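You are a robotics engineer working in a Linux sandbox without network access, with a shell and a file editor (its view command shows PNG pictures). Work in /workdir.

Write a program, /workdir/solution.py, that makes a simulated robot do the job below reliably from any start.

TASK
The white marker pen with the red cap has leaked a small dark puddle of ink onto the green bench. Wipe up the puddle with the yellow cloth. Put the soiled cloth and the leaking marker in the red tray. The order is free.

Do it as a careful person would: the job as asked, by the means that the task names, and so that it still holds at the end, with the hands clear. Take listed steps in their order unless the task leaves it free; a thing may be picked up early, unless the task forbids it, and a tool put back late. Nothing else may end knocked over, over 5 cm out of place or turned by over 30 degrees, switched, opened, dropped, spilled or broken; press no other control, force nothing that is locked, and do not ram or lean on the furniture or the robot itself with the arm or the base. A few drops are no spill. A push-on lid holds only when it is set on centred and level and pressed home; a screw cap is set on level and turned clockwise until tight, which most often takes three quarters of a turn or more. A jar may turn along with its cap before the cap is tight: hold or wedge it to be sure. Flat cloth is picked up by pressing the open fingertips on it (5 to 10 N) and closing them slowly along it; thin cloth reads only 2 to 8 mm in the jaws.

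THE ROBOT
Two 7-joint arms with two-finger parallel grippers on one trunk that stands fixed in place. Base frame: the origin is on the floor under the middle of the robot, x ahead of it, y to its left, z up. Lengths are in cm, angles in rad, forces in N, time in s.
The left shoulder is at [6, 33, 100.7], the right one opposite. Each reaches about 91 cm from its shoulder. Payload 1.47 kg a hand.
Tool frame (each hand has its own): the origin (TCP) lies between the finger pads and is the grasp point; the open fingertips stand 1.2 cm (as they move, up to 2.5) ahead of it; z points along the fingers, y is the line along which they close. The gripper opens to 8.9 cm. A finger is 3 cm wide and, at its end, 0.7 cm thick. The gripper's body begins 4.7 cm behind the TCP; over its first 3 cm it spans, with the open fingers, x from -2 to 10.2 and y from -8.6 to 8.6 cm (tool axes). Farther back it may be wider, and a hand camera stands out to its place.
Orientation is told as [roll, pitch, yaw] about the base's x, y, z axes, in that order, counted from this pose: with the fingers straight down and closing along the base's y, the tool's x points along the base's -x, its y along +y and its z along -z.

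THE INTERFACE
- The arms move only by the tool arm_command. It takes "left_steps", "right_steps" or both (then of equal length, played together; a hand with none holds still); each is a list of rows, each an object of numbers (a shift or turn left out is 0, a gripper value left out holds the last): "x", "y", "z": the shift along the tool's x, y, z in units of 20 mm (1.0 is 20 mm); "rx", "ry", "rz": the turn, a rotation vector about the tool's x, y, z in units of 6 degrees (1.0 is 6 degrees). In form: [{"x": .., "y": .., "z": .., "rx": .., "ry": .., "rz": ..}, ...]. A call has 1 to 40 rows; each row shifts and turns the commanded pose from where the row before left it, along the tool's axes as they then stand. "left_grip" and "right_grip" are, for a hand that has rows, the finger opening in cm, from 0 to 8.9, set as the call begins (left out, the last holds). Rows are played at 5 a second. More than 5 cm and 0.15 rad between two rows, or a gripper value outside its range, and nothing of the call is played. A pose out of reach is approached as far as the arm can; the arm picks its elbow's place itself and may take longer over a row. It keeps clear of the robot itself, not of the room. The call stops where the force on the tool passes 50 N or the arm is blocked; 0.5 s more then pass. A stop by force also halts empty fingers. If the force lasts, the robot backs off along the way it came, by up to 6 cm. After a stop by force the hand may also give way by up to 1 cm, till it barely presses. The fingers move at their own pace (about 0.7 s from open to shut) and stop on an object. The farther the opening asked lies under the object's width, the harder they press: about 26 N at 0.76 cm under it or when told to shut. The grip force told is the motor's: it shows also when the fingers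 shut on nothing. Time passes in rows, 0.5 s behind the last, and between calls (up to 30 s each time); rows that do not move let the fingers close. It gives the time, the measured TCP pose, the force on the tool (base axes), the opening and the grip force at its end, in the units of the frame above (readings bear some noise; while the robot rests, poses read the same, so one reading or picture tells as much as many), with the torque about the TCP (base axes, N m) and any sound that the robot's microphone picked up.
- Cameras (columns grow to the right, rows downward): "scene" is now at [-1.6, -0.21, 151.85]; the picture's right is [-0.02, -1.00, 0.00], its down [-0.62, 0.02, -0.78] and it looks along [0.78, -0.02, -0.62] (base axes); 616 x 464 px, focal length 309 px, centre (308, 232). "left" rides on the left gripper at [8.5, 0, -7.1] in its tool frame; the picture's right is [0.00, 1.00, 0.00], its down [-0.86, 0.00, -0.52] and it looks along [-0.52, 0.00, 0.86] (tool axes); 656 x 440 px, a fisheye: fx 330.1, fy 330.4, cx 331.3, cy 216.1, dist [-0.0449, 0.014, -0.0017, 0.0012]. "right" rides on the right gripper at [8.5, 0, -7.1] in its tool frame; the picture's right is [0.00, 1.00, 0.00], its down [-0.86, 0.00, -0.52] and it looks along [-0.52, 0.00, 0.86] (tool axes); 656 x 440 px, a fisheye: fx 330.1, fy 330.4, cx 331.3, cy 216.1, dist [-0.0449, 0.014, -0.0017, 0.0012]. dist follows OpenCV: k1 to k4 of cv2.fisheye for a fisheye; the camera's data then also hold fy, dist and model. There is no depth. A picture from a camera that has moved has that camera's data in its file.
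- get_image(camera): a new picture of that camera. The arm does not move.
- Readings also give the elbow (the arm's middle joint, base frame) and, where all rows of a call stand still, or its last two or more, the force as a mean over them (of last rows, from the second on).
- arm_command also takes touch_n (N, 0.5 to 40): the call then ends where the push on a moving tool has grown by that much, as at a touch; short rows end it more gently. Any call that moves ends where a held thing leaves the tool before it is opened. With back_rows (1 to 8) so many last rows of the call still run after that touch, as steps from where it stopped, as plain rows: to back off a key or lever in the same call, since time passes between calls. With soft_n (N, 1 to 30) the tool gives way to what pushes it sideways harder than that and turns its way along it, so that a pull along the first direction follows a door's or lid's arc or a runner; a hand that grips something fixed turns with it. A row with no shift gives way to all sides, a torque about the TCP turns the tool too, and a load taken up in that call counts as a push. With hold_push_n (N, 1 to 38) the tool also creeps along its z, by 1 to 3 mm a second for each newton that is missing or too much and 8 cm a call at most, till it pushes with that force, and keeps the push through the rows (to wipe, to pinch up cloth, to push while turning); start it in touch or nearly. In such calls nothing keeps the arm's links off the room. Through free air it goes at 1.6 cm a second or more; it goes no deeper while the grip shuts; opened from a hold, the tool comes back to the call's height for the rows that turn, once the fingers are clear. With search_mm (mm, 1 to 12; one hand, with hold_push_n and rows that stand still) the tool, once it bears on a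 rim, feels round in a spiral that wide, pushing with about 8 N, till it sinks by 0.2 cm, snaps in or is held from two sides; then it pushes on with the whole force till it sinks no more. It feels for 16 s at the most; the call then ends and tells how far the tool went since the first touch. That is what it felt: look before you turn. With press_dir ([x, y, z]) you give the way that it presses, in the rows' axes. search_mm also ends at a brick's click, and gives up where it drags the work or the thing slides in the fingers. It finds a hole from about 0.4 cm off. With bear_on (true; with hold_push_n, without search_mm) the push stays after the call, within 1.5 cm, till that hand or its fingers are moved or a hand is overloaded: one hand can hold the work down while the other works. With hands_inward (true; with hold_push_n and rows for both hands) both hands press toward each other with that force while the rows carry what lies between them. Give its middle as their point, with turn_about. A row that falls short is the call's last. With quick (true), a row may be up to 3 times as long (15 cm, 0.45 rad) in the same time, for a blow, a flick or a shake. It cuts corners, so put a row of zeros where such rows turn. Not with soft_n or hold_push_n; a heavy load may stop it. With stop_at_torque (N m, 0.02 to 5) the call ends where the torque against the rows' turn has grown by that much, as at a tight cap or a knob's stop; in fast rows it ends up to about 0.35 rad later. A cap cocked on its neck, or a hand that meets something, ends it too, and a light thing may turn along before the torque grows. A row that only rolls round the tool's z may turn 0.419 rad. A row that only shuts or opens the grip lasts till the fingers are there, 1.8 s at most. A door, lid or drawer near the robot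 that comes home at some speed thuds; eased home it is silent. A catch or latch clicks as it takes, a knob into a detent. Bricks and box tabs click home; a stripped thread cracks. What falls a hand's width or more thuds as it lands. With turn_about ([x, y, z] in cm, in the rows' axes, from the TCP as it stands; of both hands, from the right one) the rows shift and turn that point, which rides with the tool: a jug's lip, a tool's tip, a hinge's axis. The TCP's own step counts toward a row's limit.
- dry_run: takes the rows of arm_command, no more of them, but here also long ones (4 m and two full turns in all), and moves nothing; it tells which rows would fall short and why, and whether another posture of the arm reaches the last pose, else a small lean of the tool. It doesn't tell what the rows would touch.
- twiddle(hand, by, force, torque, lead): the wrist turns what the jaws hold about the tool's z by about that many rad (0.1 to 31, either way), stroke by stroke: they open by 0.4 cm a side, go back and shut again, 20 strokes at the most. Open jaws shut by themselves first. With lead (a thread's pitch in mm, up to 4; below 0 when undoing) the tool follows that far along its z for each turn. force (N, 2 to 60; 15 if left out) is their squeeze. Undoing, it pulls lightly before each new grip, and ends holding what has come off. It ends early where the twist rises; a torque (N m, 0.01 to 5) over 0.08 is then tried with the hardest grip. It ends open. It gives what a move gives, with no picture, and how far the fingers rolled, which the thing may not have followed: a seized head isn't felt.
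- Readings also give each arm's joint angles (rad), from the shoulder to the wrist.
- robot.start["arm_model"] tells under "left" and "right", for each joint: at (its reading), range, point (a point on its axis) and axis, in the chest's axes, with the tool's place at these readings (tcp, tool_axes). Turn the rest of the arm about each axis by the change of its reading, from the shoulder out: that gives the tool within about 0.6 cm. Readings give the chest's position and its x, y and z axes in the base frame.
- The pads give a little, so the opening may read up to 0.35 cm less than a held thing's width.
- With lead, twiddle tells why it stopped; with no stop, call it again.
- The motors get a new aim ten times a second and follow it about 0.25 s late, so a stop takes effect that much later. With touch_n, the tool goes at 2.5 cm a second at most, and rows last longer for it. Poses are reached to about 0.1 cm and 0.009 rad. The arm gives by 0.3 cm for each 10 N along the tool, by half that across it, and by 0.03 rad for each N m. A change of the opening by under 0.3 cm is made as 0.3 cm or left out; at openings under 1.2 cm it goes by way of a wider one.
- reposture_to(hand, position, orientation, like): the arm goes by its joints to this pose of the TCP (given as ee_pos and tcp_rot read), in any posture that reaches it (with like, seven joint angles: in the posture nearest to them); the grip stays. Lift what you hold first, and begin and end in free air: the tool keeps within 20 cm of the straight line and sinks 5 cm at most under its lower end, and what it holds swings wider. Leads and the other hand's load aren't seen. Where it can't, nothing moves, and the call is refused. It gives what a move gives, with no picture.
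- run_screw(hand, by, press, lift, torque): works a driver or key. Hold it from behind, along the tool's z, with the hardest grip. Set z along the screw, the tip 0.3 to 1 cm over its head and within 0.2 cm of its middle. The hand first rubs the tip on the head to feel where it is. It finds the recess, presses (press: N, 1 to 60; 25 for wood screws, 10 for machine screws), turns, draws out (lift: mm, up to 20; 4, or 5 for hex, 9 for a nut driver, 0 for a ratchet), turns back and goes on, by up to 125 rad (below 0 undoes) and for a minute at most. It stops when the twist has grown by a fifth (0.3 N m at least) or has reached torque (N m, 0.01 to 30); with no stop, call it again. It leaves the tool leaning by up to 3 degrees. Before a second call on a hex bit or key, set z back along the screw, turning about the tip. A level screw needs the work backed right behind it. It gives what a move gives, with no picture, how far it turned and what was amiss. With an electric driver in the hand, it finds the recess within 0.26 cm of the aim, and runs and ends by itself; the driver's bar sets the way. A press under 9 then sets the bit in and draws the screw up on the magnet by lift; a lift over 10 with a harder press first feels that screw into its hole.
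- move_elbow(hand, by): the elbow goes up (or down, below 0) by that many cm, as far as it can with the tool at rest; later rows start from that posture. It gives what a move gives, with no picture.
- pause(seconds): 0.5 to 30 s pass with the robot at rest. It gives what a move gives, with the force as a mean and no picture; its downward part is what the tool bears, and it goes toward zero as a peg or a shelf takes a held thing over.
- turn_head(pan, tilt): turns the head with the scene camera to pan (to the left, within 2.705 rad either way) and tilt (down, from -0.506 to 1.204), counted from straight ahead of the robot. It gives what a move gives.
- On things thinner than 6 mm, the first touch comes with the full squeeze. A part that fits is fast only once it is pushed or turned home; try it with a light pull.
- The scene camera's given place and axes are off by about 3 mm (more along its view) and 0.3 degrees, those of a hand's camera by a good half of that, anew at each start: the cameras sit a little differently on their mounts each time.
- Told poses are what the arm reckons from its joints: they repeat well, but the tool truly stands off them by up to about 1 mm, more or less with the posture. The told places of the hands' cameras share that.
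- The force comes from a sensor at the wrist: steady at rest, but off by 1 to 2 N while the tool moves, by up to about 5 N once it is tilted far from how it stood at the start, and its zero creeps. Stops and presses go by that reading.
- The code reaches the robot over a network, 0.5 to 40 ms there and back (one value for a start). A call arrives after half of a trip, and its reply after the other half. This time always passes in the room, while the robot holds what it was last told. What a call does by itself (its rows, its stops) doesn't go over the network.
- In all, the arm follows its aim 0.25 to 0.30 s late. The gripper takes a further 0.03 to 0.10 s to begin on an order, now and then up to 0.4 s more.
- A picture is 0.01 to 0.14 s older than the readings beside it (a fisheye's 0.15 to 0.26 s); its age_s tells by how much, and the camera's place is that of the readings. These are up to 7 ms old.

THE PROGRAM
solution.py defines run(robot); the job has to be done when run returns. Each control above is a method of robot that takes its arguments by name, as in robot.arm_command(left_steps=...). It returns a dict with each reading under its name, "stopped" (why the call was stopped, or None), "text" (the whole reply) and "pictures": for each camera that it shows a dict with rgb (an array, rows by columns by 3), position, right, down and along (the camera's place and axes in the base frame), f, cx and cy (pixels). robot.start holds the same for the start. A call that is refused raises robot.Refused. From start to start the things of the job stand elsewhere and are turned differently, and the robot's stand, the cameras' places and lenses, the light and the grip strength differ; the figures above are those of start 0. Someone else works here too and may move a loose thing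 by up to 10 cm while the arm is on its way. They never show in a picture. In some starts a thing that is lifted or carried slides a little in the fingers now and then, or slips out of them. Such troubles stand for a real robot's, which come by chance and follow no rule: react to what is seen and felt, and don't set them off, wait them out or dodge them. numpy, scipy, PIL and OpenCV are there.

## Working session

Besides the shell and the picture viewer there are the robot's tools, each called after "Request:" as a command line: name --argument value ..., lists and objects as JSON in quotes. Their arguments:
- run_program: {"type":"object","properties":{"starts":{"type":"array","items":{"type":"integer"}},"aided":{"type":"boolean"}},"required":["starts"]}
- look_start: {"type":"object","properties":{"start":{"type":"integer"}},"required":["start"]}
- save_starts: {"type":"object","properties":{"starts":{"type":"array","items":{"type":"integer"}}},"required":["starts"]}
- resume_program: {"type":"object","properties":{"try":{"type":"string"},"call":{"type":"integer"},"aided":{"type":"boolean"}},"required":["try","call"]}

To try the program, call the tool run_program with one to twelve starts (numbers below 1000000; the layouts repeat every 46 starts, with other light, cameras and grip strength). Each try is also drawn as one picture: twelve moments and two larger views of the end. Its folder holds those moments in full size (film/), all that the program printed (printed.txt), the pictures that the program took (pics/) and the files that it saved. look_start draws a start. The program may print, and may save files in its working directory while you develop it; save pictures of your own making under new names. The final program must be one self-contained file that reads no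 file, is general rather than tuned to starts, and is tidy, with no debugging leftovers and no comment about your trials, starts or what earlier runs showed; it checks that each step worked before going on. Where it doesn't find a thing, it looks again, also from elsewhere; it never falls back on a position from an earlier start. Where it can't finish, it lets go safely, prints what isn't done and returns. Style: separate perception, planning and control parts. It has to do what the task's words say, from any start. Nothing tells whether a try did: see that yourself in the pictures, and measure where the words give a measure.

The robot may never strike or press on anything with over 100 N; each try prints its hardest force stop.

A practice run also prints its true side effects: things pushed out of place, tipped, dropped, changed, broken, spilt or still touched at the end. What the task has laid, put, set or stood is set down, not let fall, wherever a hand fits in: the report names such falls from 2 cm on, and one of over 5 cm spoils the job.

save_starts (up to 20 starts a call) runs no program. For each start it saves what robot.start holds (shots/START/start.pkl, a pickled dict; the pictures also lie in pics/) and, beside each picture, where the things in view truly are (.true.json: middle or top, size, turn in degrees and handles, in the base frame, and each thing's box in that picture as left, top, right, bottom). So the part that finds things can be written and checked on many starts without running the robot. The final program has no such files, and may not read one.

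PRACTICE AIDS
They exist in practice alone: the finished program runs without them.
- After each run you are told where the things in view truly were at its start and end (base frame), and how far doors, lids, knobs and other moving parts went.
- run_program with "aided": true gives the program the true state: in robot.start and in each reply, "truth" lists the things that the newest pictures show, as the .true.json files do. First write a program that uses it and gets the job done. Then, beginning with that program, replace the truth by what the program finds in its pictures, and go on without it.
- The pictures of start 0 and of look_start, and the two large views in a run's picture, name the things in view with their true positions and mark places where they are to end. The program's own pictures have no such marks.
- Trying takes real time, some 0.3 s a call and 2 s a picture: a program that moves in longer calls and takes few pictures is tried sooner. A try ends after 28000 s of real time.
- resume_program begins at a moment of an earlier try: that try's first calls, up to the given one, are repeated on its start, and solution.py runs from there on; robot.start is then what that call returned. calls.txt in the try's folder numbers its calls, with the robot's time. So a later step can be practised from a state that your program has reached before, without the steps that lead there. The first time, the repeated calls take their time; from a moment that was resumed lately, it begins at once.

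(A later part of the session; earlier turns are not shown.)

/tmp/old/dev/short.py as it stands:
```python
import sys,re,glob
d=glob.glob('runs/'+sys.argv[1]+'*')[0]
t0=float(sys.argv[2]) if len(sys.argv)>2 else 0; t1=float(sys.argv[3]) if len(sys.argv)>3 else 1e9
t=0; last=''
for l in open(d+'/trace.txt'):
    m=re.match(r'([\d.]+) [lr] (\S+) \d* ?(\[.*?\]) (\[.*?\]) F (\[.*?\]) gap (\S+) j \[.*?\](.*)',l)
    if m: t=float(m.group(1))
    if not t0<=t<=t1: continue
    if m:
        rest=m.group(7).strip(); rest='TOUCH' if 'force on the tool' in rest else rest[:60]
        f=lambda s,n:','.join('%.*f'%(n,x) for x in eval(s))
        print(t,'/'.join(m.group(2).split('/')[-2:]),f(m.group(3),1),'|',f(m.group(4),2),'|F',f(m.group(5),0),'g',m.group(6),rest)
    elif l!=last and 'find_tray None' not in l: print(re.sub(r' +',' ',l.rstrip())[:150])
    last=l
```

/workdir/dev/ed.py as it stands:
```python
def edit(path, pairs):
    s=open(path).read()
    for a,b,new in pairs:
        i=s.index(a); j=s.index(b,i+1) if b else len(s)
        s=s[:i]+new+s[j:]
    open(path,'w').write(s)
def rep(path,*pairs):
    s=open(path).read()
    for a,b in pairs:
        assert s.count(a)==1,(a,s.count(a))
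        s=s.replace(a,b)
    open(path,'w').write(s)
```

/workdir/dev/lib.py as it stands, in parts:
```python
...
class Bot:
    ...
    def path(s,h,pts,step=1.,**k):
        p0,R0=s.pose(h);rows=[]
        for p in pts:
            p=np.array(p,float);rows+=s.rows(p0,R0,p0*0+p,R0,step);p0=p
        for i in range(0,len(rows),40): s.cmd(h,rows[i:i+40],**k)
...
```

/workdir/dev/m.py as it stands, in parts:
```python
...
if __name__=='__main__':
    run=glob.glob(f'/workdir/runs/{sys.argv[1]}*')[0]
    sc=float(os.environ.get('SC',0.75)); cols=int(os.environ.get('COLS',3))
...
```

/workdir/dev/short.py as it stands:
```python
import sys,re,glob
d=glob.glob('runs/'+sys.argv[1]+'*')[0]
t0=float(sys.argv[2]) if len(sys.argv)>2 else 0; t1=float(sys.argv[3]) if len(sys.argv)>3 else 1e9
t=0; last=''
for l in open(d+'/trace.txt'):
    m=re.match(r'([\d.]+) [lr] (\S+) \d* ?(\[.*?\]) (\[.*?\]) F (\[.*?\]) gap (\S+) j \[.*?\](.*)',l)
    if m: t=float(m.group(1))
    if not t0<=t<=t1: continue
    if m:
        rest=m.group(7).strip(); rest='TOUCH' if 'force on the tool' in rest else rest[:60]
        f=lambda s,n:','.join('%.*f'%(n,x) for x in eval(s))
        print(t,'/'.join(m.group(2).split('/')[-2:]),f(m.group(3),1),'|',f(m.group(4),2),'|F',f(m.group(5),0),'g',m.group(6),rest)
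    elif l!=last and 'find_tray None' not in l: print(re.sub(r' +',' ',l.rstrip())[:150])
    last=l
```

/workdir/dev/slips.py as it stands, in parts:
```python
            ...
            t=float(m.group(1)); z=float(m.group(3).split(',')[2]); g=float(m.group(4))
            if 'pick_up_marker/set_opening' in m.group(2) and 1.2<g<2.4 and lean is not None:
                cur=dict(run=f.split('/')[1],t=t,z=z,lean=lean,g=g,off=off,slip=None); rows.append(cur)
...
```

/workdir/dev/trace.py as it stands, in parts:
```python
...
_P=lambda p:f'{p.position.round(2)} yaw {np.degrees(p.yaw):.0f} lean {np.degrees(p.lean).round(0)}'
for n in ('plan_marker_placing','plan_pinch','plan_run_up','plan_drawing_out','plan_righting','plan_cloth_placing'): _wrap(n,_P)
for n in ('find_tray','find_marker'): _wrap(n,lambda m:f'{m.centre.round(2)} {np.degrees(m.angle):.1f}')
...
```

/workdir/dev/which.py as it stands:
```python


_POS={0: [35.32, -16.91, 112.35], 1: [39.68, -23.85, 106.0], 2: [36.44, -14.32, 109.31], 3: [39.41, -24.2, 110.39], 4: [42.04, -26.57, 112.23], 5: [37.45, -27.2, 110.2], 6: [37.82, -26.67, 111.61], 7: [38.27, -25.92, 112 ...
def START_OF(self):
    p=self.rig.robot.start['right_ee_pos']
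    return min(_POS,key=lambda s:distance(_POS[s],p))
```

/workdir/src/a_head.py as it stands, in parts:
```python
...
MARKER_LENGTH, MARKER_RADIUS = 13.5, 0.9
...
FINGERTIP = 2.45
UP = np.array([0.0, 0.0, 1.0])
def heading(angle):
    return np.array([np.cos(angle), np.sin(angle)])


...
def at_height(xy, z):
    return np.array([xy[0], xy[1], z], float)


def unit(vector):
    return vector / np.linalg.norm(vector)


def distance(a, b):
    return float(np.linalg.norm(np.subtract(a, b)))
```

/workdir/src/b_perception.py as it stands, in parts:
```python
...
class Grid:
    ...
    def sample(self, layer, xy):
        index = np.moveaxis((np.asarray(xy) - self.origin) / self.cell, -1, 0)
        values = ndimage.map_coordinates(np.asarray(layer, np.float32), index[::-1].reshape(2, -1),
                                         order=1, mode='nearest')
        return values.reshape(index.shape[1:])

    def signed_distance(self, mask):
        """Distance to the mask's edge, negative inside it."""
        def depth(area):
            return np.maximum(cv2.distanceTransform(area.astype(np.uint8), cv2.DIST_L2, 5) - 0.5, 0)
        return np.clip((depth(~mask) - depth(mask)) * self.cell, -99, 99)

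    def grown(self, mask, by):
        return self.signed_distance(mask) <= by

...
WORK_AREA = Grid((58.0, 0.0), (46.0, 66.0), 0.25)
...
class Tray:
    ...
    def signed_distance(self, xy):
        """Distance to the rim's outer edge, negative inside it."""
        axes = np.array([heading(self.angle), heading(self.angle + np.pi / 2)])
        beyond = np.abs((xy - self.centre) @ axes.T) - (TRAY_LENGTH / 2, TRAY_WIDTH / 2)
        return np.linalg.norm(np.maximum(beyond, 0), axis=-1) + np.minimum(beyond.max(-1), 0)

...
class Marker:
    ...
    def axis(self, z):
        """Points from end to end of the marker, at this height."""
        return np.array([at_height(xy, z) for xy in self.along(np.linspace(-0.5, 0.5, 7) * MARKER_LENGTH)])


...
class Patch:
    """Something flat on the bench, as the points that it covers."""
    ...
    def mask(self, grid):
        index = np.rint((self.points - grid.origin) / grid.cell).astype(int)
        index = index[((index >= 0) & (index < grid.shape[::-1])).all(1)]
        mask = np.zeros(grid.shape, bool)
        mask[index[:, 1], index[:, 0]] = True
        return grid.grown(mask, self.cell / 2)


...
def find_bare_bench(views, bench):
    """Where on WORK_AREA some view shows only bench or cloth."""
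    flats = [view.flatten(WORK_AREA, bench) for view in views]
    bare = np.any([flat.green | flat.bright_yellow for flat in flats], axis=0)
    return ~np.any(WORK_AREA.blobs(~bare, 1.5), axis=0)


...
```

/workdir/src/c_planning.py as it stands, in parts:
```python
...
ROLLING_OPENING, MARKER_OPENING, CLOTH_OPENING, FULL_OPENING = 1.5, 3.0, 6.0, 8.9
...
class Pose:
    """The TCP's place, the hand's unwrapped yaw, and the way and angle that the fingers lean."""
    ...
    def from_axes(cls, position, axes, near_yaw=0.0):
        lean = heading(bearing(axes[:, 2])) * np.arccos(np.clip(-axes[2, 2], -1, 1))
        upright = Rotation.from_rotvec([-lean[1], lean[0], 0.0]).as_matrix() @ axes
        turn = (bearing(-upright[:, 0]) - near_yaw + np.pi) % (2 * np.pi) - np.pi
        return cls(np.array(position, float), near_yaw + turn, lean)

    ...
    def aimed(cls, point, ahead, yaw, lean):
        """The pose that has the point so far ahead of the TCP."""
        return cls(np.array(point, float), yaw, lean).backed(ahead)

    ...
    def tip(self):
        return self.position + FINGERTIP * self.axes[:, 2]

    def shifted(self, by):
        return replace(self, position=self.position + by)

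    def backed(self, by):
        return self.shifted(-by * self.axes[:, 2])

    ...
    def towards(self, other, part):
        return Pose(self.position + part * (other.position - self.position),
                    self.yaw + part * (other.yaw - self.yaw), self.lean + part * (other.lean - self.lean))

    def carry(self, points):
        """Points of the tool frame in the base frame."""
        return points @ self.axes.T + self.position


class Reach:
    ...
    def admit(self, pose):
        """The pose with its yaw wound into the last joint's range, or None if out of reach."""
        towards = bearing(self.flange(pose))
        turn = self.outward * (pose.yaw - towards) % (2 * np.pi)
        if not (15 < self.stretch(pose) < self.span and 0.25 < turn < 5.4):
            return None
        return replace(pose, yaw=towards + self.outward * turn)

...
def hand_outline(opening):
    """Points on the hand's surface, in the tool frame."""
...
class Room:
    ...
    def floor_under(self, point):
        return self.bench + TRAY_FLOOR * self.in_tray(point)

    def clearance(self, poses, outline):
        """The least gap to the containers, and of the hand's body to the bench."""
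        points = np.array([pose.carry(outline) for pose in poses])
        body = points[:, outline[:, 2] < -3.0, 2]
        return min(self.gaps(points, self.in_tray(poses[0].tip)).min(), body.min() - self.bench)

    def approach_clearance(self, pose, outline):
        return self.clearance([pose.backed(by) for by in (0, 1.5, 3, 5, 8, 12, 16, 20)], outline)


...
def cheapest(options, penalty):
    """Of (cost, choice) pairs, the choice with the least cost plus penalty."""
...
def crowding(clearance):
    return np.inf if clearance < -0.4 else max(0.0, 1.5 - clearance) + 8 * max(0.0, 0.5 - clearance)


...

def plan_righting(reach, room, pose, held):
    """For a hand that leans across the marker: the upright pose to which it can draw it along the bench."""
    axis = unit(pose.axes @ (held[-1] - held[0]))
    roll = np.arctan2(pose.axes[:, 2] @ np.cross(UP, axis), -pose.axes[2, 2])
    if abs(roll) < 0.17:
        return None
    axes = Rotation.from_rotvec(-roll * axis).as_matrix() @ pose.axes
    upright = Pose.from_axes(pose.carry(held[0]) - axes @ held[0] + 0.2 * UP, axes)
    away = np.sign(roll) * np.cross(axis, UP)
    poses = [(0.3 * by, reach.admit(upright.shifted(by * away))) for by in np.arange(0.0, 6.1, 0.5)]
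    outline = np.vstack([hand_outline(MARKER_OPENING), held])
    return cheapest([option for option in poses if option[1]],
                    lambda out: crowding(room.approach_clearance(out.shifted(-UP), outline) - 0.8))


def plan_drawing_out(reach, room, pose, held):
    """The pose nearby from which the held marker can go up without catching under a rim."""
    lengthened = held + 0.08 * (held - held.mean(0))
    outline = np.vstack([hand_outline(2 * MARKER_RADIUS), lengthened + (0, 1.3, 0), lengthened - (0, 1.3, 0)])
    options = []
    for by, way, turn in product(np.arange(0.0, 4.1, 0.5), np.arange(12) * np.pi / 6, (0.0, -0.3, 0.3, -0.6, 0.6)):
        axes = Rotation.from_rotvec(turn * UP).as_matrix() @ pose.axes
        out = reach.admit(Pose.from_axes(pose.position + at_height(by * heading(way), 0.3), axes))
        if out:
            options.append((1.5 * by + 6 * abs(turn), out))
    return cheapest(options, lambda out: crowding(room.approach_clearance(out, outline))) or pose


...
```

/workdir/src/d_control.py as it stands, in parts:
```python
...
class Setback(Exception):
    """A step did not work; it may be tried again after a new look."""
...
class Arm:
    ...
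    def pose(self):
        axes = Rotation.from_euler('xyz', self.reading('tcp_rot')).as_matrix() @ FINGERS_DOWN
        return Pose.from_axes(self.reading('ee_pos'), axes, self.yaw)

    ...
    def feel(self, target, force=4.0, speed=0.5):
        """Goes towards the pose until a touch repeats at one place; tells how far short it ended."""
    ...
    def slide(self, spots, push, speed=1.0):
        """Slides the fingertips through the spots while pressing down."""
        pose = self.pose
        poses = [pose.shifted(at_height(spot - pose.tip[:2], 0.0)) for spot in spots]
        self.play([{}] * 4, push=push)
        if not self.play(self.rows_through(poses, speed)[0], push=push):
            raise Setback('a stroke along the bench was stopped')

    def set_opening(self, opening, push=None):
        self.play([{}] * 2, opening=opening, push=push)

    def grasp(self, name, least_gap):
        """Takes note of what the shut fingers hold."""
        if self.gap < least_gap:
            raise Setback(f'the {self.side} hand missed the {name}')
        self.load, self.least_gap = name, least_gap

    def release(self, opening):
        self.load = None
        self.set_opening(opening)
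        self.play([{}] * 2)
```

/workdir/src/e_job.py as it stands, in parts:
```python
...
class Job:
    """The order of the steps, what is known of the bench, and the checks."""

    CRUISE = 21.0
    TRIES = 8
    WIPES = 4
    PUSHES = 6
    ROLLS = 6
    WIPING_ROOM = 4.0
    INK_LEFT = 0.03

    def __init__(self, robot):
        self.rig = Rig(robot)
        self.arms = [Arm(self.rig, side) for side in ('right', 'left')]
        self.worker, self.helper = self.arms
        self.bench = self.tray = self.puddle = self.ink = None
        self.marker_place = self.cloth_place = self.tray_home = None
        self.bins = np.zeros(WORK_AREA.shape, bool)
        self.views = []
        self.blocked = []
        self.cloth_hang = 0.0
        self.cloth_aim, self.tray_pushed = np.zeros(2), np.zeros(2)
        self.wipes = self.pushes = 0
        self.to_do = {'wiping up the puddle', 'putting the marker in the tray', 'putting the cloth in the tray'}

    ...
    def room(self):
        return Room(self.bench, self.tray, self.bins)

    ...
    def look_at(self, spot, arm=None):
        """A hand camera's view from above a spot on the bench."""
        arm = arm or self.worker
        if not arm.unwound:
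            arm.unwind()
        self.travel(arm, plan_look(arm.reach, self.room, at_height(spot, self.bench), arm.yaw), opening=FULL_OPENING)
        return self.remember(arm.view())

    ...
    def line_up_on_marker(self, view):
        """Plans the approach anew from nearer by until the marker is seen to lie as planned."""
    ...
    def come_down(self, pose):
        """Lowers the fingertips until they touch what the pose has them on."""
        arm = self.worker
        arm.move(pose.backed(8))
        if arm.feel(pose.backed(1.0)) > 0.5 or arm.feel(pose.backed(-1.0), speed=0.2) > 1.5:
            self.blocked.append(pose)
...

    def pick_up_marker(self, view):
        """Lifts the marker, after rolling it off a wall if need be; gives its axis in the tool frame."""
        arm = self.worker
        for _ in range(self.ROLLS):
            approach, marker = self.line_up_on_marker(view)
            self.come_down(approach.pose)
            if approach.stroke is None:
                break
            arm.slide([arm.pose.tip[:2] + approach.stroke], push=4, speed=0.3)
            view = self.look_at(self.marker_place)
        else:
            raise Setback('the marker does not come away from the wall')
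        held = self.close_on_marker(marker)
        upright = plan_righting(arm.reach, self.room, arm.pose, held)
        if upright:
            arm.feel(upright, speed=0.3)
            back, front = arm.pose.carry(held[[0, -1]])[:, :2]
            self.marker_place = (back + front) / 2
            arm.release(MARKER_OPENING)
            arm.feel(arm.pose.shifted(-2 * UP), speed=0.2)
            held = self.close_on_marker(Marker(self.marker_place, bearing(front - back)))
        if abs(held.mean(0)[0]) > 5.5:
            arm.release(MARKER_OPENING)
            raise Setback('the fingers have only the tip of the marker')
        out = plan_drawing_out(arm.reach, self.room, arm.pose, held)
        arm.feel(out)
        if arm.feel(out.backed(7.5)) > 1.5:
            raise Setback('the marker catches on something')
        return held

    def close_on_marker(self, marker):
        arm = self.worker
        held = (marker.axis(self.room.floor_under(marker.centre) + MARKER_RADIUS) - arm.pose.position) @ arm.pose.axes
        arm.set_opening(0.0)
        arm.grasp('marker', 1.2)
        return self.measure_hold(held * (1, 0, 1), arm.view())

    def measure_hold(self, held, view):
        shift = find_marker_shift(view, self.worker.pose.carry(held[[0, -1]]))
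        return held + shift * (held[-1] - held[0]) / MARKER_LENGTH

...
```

View /workdir/v/m.png

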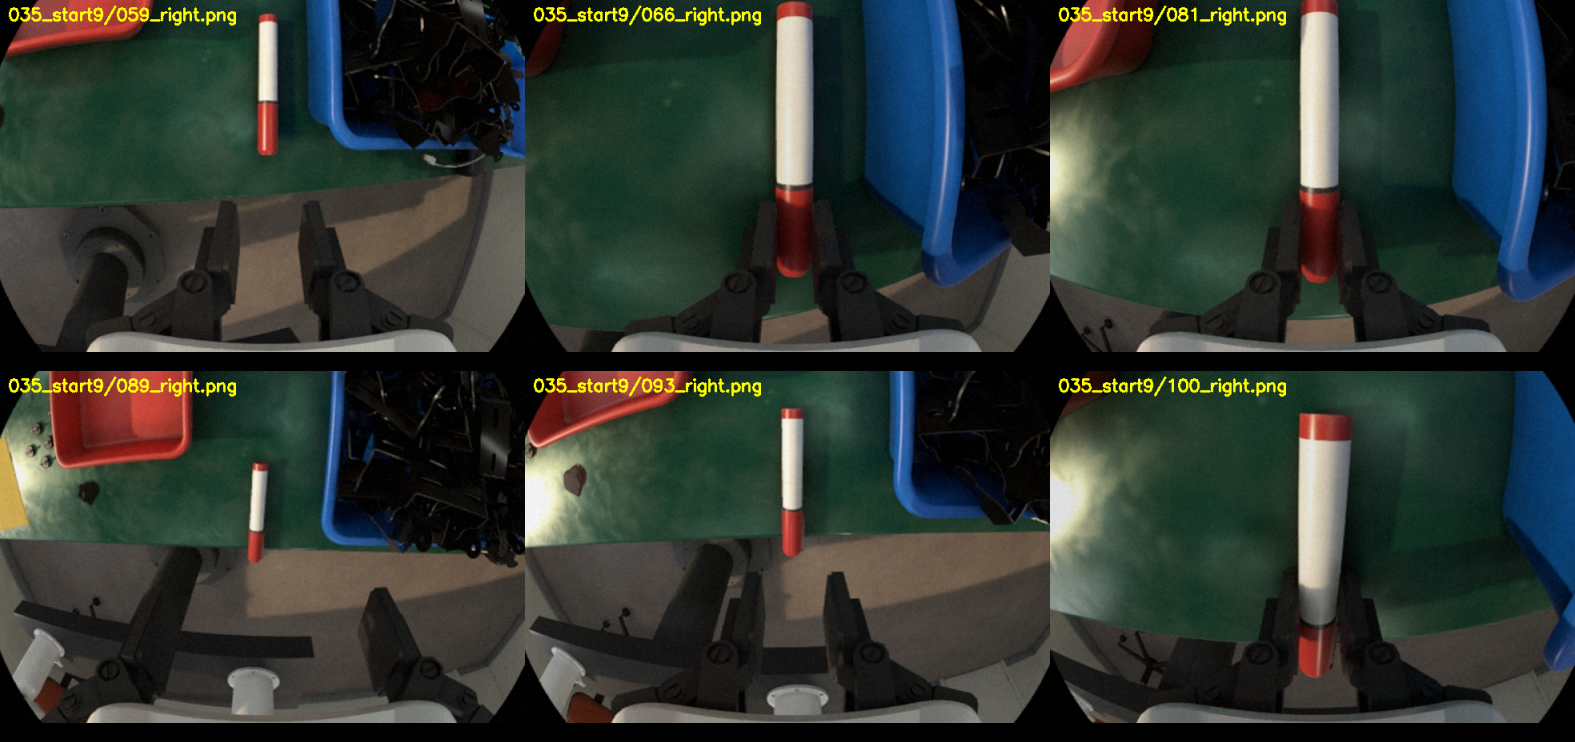

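```bash
cd /workdir; python3 - <<'E'
import sys; sys.path.insert(0,'dev')
from ed import *
edit('src/c_planning.py',[('def plan_righting(','def plan_drawing_out(','''def plan_dragging(reach, room, pose, held, bare):
    """For a hold that is askew or at an end: the pose that drags the marker to where a plain grasp has room."""
    ends = pose.carry(held[[0, -1]])[:, :2]
    if np.linalg.norm(pose.lean) < 0.19 and distance(pose.tip[:2], ends.mean(0)) < 2.6:
        return None
    marker = Patch(np.linspace(*ends, 60), WORK_AREA.cell)
    bare_distance = WORK_AREA.signed_distance(~bare & ~WORK_AREA.grown(marker.mask(WORK_AREA), 2.0))
    hand = hand_outline(MARKER_OPENING)
    laden = np.vstack([hand, held])
    enough = min(0.5, room.clearance([pose], laden) - 0.1)

    def penalty(shift):
        plain = reach.admit(Pose.aimed(at_height(marker.centre, room.bench) + shift, FINGERTIP, pose.yaw, np.zeros(2)))
        way = [pose.shifted(part * shift) for part in (0.25, 0.5, 0.75, 1.0)]
        free = min(WORK_AREA.sample(bare_distance, step.carry(held)[:, :2]).min() for step in way[1:])
        if not plain or not reach.admit(way[-1]) or free < 1.5 or room.clearance(way, laden) < enough:
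            return np.inf
        return crowding(min(room.approach_clearance(plain, hand), room.approach_clearance(way[-1], laden)) - 1.0)

    shift = cheapest([(0.4 * by, at_height(by * heading(way), 0.0))
                      for by, way in product(np.arange(1.0, 7.1, 0.5), np.arange(12) * np.pi / 6)], penalty)
    return None if shift is None else pose.shifted(shift + 0.25 * UP)


''')])
edit('src/e_job.py',[('    def pick_up_marker(','    def measure_hold(','''    def pick_up_marker(self, view):
        """Lifts the marker, after rolling or dragging it clear if need be; gives its axis in the tool frame."""
        arm = self.worker
        for _ in range(self.NUDGES):
            approach, marker = self.line_up_on_marker(view)
            self.come_down(approach.pose)
            if approach.stroke is None:
                held = self.close_on_marker(marker)
                if not self.drag_marker_clear(held):
                    self.lift_marker(held)
                    return held
            else:
                arm.slide([arm.pose.tip[:2] + approach.stroke], push=4, speed=0.3)
            view = self.look_at(self.marker_place)
        raise Setback('the marker does not come away from the wall')

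    def close_on_marker(self, marker):
        arm = self.worker
        held = (marker.axis(self.room.floor_under(marker.centre) + MARKER_RADIUS) - arm.pose.position) @ arm.pose.axes
        arm.set_opening(0.0)
        arm.grasp('marker', 1.2)
        return self.measure_hold(held * (1, 0, 1), arm.view())

    def drag_marker_clear(self, held):
        """Leaves a poorly held marker where it can be taken better; tells whether it did."""
        arm = self.worker
        clear = plan_dragging(arm.reach, self.room, arm.pose, held, find_bare_bench(self.views, self.bench))
        if not clear or self.drags >= self.DRAGS:
            return False
        self.drags += 1
        arm.feel(clear, speed=0.4)
        self.marker_place = arm.pose.carry(held).mean(0)[:2]
        arm.release(MARKER_OPENING)
        return True

    def lift_marker(self, held):
        arm = self.worker
        if abs(held.mean(0)[0]) > 5.5:
            arm.release(MARKER_OPENING)
            raise Setback('the fingers have only the tip of the marker')
        out = plan_drawing_out(arm.reach, self.room, arm.pose, held)
        arm.feel(out)
        if arm.feel(out.backed(7.5)) > 1.5:
            raise Setback('the marker catches on something')

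''')])
rep('src/e_job.py',('    ROLLS = 6\n','    NUDGES = 6\n    DRAGS = 3\n'),('self.wipes = self.pushes = 0','self.wipes = self.pushes = self.drags = 0'))
E
sed -i "s/plan_righting/plan_dragging/" dev/trace.py; dev/build.sh dev/trace.py dev/which.py dev/hook_marker.py; sed -i "s/d=glob.glob('runs\/'+sys.argv\[1\]+'\*')\[0\]/d=sorted(glob.glob('runs\/'+sys.argv[1]+'*'),key=len)[0]/" dev/short.py; sed -i "s/run=glob.glob(f'\/workdir\/runs\/{sys.argv\[1\]}\*')\[0\]/run=sorted(glob.glob(f'\/workdir\/runs\/{sys.argv[1]}*'),key=len)[0]/" dev/m.py; cat dev/mc.py
```

```text
built
import sys,json,pickle,glob,time
sys.path.insert(0,'.')
import numpy as np
exec(''.join(open(f).read() for f in sorted(glob.glob('src/[a-e]_*.py'))))
rng=np.random.default_rng(int(sys.argv[1]))
out=[]
for n in range(int(sys.argv[2])):
    s=rng.integers(34)
    st=pickle.load(open(f'shots/{s}/start.pkl','rb'))
    things={}
    for f in glob.glob(f'shots/{s}/pics/*.true.json'):
        for t in json.load(open(f))['things']: things[t['name']]=t
    if 'marker pen' not in things: continue
    t=things['reject tray']; m=things['marker pen']
    tray=Tray(np.array(t['centre'][:2]),np.radians(t['yaw']))
    # layout offset: stand differs by up to 5 cm; round to the nominal tray place
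    off=np.round((tray.centre-(75,-17))/5)*5 if abs(t['yaw'])<1 else None
    if off is None: continue
    xy=WORK_AREA.xy-off
    bins=(xy[...,0]>55)&(xy[...,0]<81)&(xy[...,1]<-39.9)&(xy[...,1]>-55)
    room=Room(76.0,tray,bins); reach=Reach('right',st)
    while True:
        mk=Marker(np.array(m['centre'][:2])+rng.uniform(4,10)*heading(rng.uniform(0,7)),np.radians(m['yaw']+rng.uniform(-20,20)))
        p=mk.axis(0)[:,:2]
        gt,gb=tray.signed_distance(p).min(),WORK_AREA.sample(room.bin_distance,p).min()
        if gt>1.2 and gb>1.2 and (p-off)[:,0].min()>50: break
    t0=time.time()
    g=plan_marker_grasp(reach,room,mk,-0.3,[])
    res='ok'
    if not g:
        res='NONE'
        for by in (2,4):
            for d in ((0,1),(1,0)):
                if res=='NONE' and plan_marker_grasp(reach,Room(76.0,Tray(tray.centre+by*np.array(d),tray.angle),bins),mk,-0.3,[]): res=f'push {by} {d}'
        print(s,(mk.centre-off).round(1),round(np.degrees(mk.angle)),'tray %.1f bin %.1f'%(gt,gb),res,flush=True)
    out.append(res)
import collections; print(collections.Counter(out))
```

Request:
run_program --starts '[3,9,15,21,4,16,22,10,5,11,2,6]' --aided true

```text
start 3: the program ran to its end; ended at 146 s after 79 calls; force stops 0; side effects: none; picture: runs/036_start3/film.png
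truly, at the start (base frame, cm): 
truly, at the end (base frame, cm):

start 9: the program ran to its end; ended at 147 s after 80 calls; force stops 0; side effects: none; picture: runs/036_start9/film.png
truly, at the start (base frame, cm): cleaning cloth middle [56.8, 19.8, 76.1], its own corners [[46.7, 27.8, 76.1], [48.7, 10.2, 76.1], [66.3, 12.0, 76.1], [64.4, 29.6, 76.1]], 100% lying open; reject tray middle [70.0, -17.0, 78.7], turned 0.0 degrees; marker pen middle [52.0, -32.0, 76.9], turned -20.0 degrees; lamp bracket middle [58.2, -48.1, 90.0], turned 85.0 degrees; lamp bracket middle [55.4, -49.9, 89.6], turned 83.0 degrees; lamp bracket middle [57.2, -45.6, 84.6], turned 112.0 degrees; lamp bracket middle [59.6, -45.7, 87.4], turned -99.0 degrees; lamp bracket middle [55.5, -48.9, 84.1], turned -45.0 degrees; lamp bracket middle [55.6, -46.2, 83.1], turned -26.0 degrees; lamp bracket middle [60.8, -46.9, 84.1], turned 6.0 degrees; lamp bracket middle [56.5, -53.4, 86.0], turned -24.0 degrees; thumb screw middle [59.8, 0.5, 76.8], turned -10.0 degrees; lamp bracket middle [55.4, -53.8, 85.3], turned -117.0 degrees; lamp bracket middle [67.6, -43.4, 87.5], turned -123.0 degrees; thumb screw middle [62.2, 4.2, 76.8], turned 170.0 degrees; lamp bracket middle [58.3, -46.5, 79.9], turned 26.0 degrees
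truly, at the end (base frame, cm):

start 15: the program ran to its end; ended at 168 s after 91 calls; force stops 0; side effects: none; picture: runs/036_start15/film.png
truly, at the start (base frame, cm): 
truly, at the end (base frame, cm):

start 21: the program ran to its end; ended at 163 s after 86 calls; force stops 0; side effects: none; picture: runs/036_start21/film.png
truly, at the start (base frame, cm): cleaning cloth middle [61.8, 19.8, 76.1], its own corners [[51.7, 27.8, 76.1], [53.7, 10.2, 76.1], [71.3, 12.0, 76.1], [69.4, 29.6, 76.1]], 100% lying open; reject tray middle [75.0, -17.0, 78.7], turned 0.0 degrees; marker pen middle [55.6, -19.8, 76.9], turned -171.0 degrees; lamp bracket middle [63.2, -48.1, 90.0], turned 85.0 degrees; lamp bracket middle [60.4, -49.9, 89.6], turned 83.0 degrees; lamp bracket middle [62.2, -45.6, 84.6], turned 112.0 degrees; lamp bracket middle [64.6, -45.7, 87.4], turned -99.0 degrees; lamp bracket middle [60.6, -46.2, 83.1], turned -26.0 degrees; lamp bracket middle [60.5, -48.9, 84.1], turned -45.0 degrees; lamp bracket middle [65.8, -46.9, 84.1], turned 6.0 degrees; lamp bracket middle [61.5, -53.4, 86.0], turned -24.0 degrees; lamp bracket middle [60.4, -53.8, 85.3], turned -117.0 degrees; lamp bracket middle [72.6, -43.4, 87.5], turned -123.0 degrees; lamp bracket middle [67.5, -44.6, 81.4], turned 176.0 degrees; lamp bracket middle [63.3, -46.5, 79.9], turned 26.0 degrees; thumb screw middle [64.8, 0.5, 76.8], turned -10.0 degrees
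truly, at the end (base frame, cm):

start 4: the program ran to its end; ended at 148 s after 78 calls; force stops 0; side effects: none; picture: runs/036_start4/film.png
truly, at the start (base frame, cm): 
truly, at the end (base frame, cm):

start 16: the program ran to its end; ended at 171 s after 90 calls; force stops 0; side effects: none; picture: runs/036_start16/film.png
truly, at the start (base frame, cm): cleaning cloth middle [66.8, 19.8, 76.1], its own corners [[56.7, 27.8, 76.1], [58.7, 10.2, 76.1], [76.3, 12.0, 76.1], [74.4, 29.6, 76.1]], 100% lying open; reject tray middle [80.0, -17.0, 78.7], turned 0.0 degrees; marker pen middle [65.4, -30.9, 76.9], turned 79.0 degrees; lamp bracket middle [68.2, -48.1, 90.0], turned 85.0 degrees; lamp bracket middle [67.2, -45.6, 84.6], turned 112.0 degrees; lamp bracket middle [65.4, -49.9, 89.6], turned 83.0 degrees; lamp bracket middle [69.6, -45.7, 87.4], turned -99.0 degrees; lamp bracket middle [65.6, -46.2, 83.1], turned -26.0 degrees; lamp bracket middle [65.5, -48.9, 84.1], turned -45.0 degrees; lamp bracket middle [70.8, -46.9, 84.1], turned 6.0 degrees
truly, at the end (base frame, cm):

start 22: the program ran to its end; ended at 179 s after 99 calls; force stops 0; side effects: none; picture: runs/036_start22/film.png
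truly, at the start (base frame, cm): 
truly, at the end (base frame, cm):

start 10: the program ran to its end; ended at 154 s after 80 calls; force stops 0; side effects: none; picture: runs/036_start10/film.png
truly, at the start (base frame, cm): cleaning cloth middle [66.8, 19.8, 76.1], its own corners [[56.7, 27.8, 76.1], [58.7, 10.2, 76.1], [76.3, 12.0, 76.1], [74.4, 29.6, 76.1]], 100% lying open; reject tray middle [80.0, -17.0, 78.7], turned 0.0 degrees; marker pen middle [59.1, -22.6, 76.9], turned 103.0 degrees; lamp bracket middle [65.4, -49.9, 89.6], turned 83.0 degrees; lamp bracket middle [67.2, -45.6, 84.6], turned 112.0 degrees; lamp bracket middle [68.2, -48.1, 90.0], turned 85.0 degrees; lamp bracket middle [65.6, -46.2, 83.1], turned -26.0 degrees; lamp bracket middle [65.5, -48.9, 84.1], turned -45.0 degrees; lamp bracket middle [69.6, -45.7, 87.4], turned -99.0 degrees; lamp bracket middle [66.5, -53.4, 86.0], turned -24.0 degrees; thumb screw middle [69.8, 0.5, 76.8], turned -10.0 degrees; lamp bracket middle [70.8, -46.9, 84.1], turned 6.0 degrees; lamp bracket middle [65.4, -53.8, 85.3], turned -117.0 degrees
truly, at the end (base frame, cm):

start 5: the program ran to its end; ended at 166 s after 91 calls; force stops 0; side effects: none; picture: runs/036_start5/film.png
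truly, at the start (base frame, cm): cleaning cloth middle [66.8, 14.8, 76.1], its own corners [[56.7, 22.8, 76.1], [58.7, 5.2, 76.1], [76.3, 7.0, 76.1], [74.4, 24.6, 76.1]], 100% lying open; reject tray middle [80.0, -22.0, 78.7], turned 0.0 degrees; marker pen middle [61.0, -37.4, 76.9], turned -155.0 degrees; thumb screw middle [69.8, -4.5, 76.8], turned -10.0 degrees; lamp bracket middle [65.4, -54.9, 89.6], turned 83.0 degrees
truly, at the end (base frame, cm): 
stow_marker: the tray stood too near the marker

start 11: the program ran to its end; ended at 147 s after 75 calls; force stops 0; side effects: none; picture: runs/036_start11/film.png
truly, at the start (base frame, cm): cleaning cloth middle [66.8, 14.8, 76.1], its own corners [[56.7, 22.8, 76.1], [58.7, 5.2, 76.1], [76.3, 7.0, 76.1], [74.4, 24.6, 76.1]], 100% lying open; reject tray middle [80.0, -22.0, 78.7], turned 0.0 degrees; marker pen middle [61.6, -29.0, 76.9], turned 128.0 degrees; lamp bracket middle [67.2, -50.6, 84.6], turned 112.0 degrees; thumb screw middle [69.8, -4.5, 76.8], turned -10.0 degrees; lamp bracket middle [65.4, -54.9, 89.6], turned 83.0 degrees; lamp bracket middle [65.6, -51.2, 83.1], turned -26.0 degrees; lamp bracket middle [68.2, -53.1, 90.0], turned 85.0 degrees; lamp bracket middle [69.6, -50.7, 87.4], turned -99.0 degrees
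truly, at the end (base frame, cm): 
stow_marker: the tray stood too near the marker

start 2: the program ran to its end; ended at 144 s after 76 calls; force stops 0; side effects: none; picture: runs/036_start2/film.png
truly, at the start (base frame, cm): cleaning cloth middle [66.8, 24.8, 76.1], its own corners [[56.7, 32.8, 76.1], [58.7, 15.2, 76.1], [76.3, 17.0, 76.1], [74.4, 34.6, 76.1]], 100% lying open; reject tray middle [80.0, -12.0, 78.7], turned 0.0 degrees; marker pen middle [71.4, -29.4, 76.9], turned 16.0 degrees
truly, at the end (base frame, cm): 
stow_marker: the tray stood too near the marker

start 6: the program ran to its end; ended at 180 s after 102 calls; force stops 0; side effects: none; picture: runs/036_start6/film.png
truly, at the start (base frame, cm): 
truly, at the end (base frame, cm): 
stow_marker: the tray stood too near the marker
```

```bash
cd /workdir; for s in 3 9 15 21 4 16 22 10 5 11 2 6; do echo "== $s"; python3 dev/short.py 036_start$s | sed -n '/HOOK END/,$p' | grep -E "plan_rolling|plan_dragging|plan_marker_grasp \[|!!|left the|drag_marker_clear/feel" | cut -c1-110 | uniq | head -26 | sed -E 's/pick_up_marker\///; s/ > //' ; done | head -130
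```

```text
== 3
plan_marker_grasp [ 56.01 -31.97 79.56] yaw -175 lean [ 21. -20.] stroke None
plan_dragging [ 52.53 -25.5 79.67] yaw -175 lean [ 21. -20.]
108.5 drag_marker_clear/feel 52.5,-25.5,79.7 | 0.39,0.32,-2.99 |F 0,0,-0 g 1.8 
plan_marker_grasp [ 57.51 -26.53 78.56] yaw -180 lean [0. 0.] stroke None
plan_dragging None
== 9
plan_marker_grasp [ 51.71 -36.32 79.46] yaw -176 lean [ 21. -20.] stroke None
plan_dragging [ 48.23 -30.32 79.61] yaw -176 lean [ 21. -20.]
110.8 drag_marker_clear/feel 48.2,-30.3,79.6 | 0.39,0.33,-3.01 |F 0,-0,0 g 1.77 
plan_marker_grasp [ 52.76 -31.59 78.46] yaw -181 lean [0. 0.] stroke None
plan_dragging None
== 15
plan_rolling [ 70.07 -37.6 80.36] yaw -90 lean [ 0. -20.] stroke [-0.00384129 2.9095364 ]
plan_marker_grasp [ 70.06 -35.44 79.15] yaw -180 lean [ -0. -21.] stroke None
plan_rolling [ 69.97 -36.55 80.39] yaw -89 lean [ 0. -16.] stroke [-0.03637871 2.94166761]
plan_marker_grasp [ 70.17 -34.56 79.01] yaw -179 lean [ 0. -15.] stroke None
plan_dragging None
== 21
plan_rolling [ 64.98 -37.06 80.35] yaw -89 lean [ 0. -16.] stroke [-0.03797403 2.94164745]
plan_marker_grasp [ 64.98 -34.89 79.05] yaw -180 lean [ 0. -18.] stroke None
plan_dragging None
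== 4
plan_marker_grasp [ 50.91 -42.41 79.51] yaw -175 lean [ 21. -20.] stroke None
plan_dragging [ 50.98 -35.3 79.62] yaw -176 lean [ 21. -20.]
109.1 drag_marker_clear/feel 51.0,-35.2,79.6 | 0.39,0.32,-3.00 |F 0,0,-0 g 1.76 
plan_marker_grasp [ 55.84 -35.91 78.51] yaw -180 lean [0. 0.] stroke None
plan_dragging None
== 16
plan_rolling [ 68.9 -37.91 80.3 ] yaw -90 lean [ -0. -20.] stroke [0.01822161 2.90948187]
plan_marker_grasp [ 63.91 -35.85 79.46] yaw -177 lean [ 20. -20.] stroke None
plan_dragging [ 60.62 -30.34 79.59] yaw -176 lean [ 21. -20.]
132.3 drag_marker_clear/feel 60.7,-30.5,79.7 | 0.39,0.33,-3.01 |F 1,0,-1 g 1.68 
plan_marker_grasp [ 65.82 -32.4 78.58] yaw -180 lean [-0. -3.] stroke None
plan_dragging None
== 22
plan_rolling [ 64.54 -37.59 80.31] yaw -90 lean [ -0. -20.] stroke [0.01888111 2.90947767]
plan_marker_grasp [ 60.07 -35.78 79.33] yaw -178 lean [ 10. -21.] stroke None
plan_dragging [ 56.62 -29.96 79.54] yaw -178 lean [ 10. -21.]
132.0 drag_marker_clear/feel 60.0,-35.9,79.3 | 0.37,0.16,-3.07 |F -2,3,4 g 1.68 TOUCH
133.2 drag_marker_clear/feel 60.1,-36.0,79.3 | 0.37,0.16,-3.07 |F -1,2,3 g 1.68 
134.4 drag_marker_clear/feel 59.9,-35.7,79.3 | 0.37,0.16,-3.07 |F -2,2,3 g 1.68 TOUCH
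135.6 drag_marker_clear/feel 59.9,-35.7,79.3 | 0.37,0.16,-3.07 |F -1,2,3 g 1.68 
136.8 drag_marker_clear/feel 59.7,-35.5,79.3 | 0.37,0.16,-3.07 |F -2,1,2 g 1.68 TOUCH
138.0 drag_marker_clear/feel 59.7,-35.5,79.3 | 0.37,0.16,-3.07 |F -1,1,3 g 1.68 
139.2 drag_marker_clear/feel 59.5,-35.1,79.3 | 0.37,0.16,-3.07 |F -2,1,2 g 1.68 TOUCH
140.4 drag_marker_clear/feel 59.5,-35.1,79.3 | 0.37,0.16,-3.07 |F -1,1,2 g 1.68 
plan_marker_grasp [ 64.19 -35.15 79.04] yaw -179 lean [ 0. -18.] stroke None
plan_dragging None
== 10
plan_marker_grasp [ 59.7 -38.05 79.08] yaw -178 lean [30. -2.] stroke None
plan_dragging [ 59.76 -31.42 79.26] yaw -179 lean [30. -2.]
109.8 drag_marker_clear/feel 59.7,-37.7,79.0 | 0.05,0.52,-3.10 |F 0,0,0 g 1.68 TOUCH
110.9 drag_marker_clear/feel 59.8,-37.7,79.0 | 0.06,0.52,-3.10 |F -1,0,0 g 1.68 
114.7 drag_marker_clear/feel 59.8,-31.5,79.2 | 0.06,0.52,-3.10 |F -1,0,-0 g 1.68 
plan_marker_grasp [ 64.87 -31.27 78.49] yaw -180 lean [0. 0.] stroke None
plan_dragging None
== 5
plan_rolling [ 74.67 -34.16 79.93] yaw -90 lean [ 0. 20.] stroke [-0.00278231 -0.58190113]
!! stow_marker: the tray stood too near the marker
plan_marker_grasp [ 74.61 -32.8 78.91] yaw -180 lean [ 0. 12.] stroke None
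plan_dragging [ 73.6 -34.85 79.09] yaw -180 lean [ 0. 12.]
129.6 drag_marker_clear/feel 73.6,-34.8,79.2 | -0.21,0.00,3.13 |F 1,-0,0 g 1.68 
plan_marker_grasp [ 73.47 -34.92 78.72] yaw -180 lean [0. 6.] stroke None
plan_dragging None
== 11
plan_rolling [ 74.49 -34.03 80.06] yaw -91 lean [ 0. 20.] stroke [-0.00953462 -0.58182967]
!! stow_marker: the tray stood too near the marker
plan_marker_grasp [ 74.75 -32.87 79.19] yaw -180 lean [-0. 18.] stroke None
plan_dragging None
== 2
plan_rolling [ 78.75 -24.56 80.28] yaw -90 lean [ 8. 20.] stroke [ 0.01728183 -2.90948761]
!! stow_marker: the tray stood too near the marker
plan_marker_grasp [ 78.34 -24.27 79.12] yaw -180 lean [10. 12.] stroke None
plan_dragging None
== 6
plan_rolling [ 60.91 -18.44 79.38] yaw 1 lean [36. 0.] stroke [-0.54267584 -0.0056349 ]
!! stow_marker: the tray stood too near the marker
plan_marker_grasp [ 62.22 -18.69 79.07] yaw -89 lean [18. 0.] stroke None
plan_dragging [ 56.33 -18.73 79.26] yaw -89 lean [18. 0.]
143.8 drag_marker_clear/feel 56.3,-18.6,79.2 | 0.32,0.00,-1.55 |F -0,-0,-1 g 1.67 
plan_marker_grasp [ 56.24 -18.06 78.51] yaw -90 lean [0. 0.] stroke None
plan_dragging None
```

```bash
cd /workdir; python3 - <<'E'
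import sys; sys.path.insert(0,'dev')
from ed import *
edit('src/c_planning.py',[('def plan_dragging(','def plan_drawing_out(','''def plan_dragging(reach, room, pose, held, bare):
    """For a hold that is askew or at an end: the pose that takes the marker to where a plain grasp has room."""
    back, front = pose.carry(held[[0, -1]])
    marker, axis = Patch(np.linspace(back, front, 60)[:, :2], WORK_AREA.cell), unit(front - back)
    if np.linalg.norm(pose.lean) < 0.19 and distance(pose.tip[:2], marker.centre) < 2.6:
        return None
    roll = np.arctan2(pose.axes[:, 2] @ np.cross(UP, axis), -pose.axes[2, 2])
    axes = Rotation.from_rotvec(-roll * axis).as_matrix() @ pose.axes
    righted = Pose.from_axes(back - axes @ held[0], axes, pose.yaw)
    plain = Pose.aimed(at_height(marker.centre, room.bench), FINGERTIP, righted.yaw, np.zeros(2))
    bare_distance = WORK_AREA.signed_distance(~bare & ~WORK_AREA.grown(marker.mask(WORK_AREA), 2.0))
    hand = hand_outline(MARKER_OPENING)
    laden = np.vstack([hand, held])
    enough = min(0.5, room.clearance([pose], laden) - 0.2)

    def penalty(shift):
        way = [pose.towards(righted.shifted(shift), part) for part in (0.25, 0.5, 0.75, 1.0)]
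        free = min(WORK_AREA.sample(bare_distance, step.carry(held)[:, :2]).min() for step in way[1:])
        if free < 1.5 or room.clearance(way, laden) < enough or not reach.admit(plain.shifted(shift)):
            return np.inf
        return crowding(room.approach_clearance(plain.shifted(shift), hand) - 0.8)

    shift = cheapest([(0.4 * by, at_height(by * heading(way), 0.0))
                      for by, way in product(np.arange(1.0, 7.1, 0.5), np.arange(12) * np.pi / 6)], penalty)
    return None if shift is None else reach.admit(righted.shifted(shift))


''')])
rep('src/e_job.py',('''        arm.feel(clear, speed=0.4)
''','''        for pose in (arm.pose.shifted(0.6 * UP), clear.shifted(0.6 * UP), clear):
            arm.feel(pose, speed=0.4)
'''))
E
dev/build.sh dev/trace.py dev/which.py dev/hook_marker.py
```

```text
built
```

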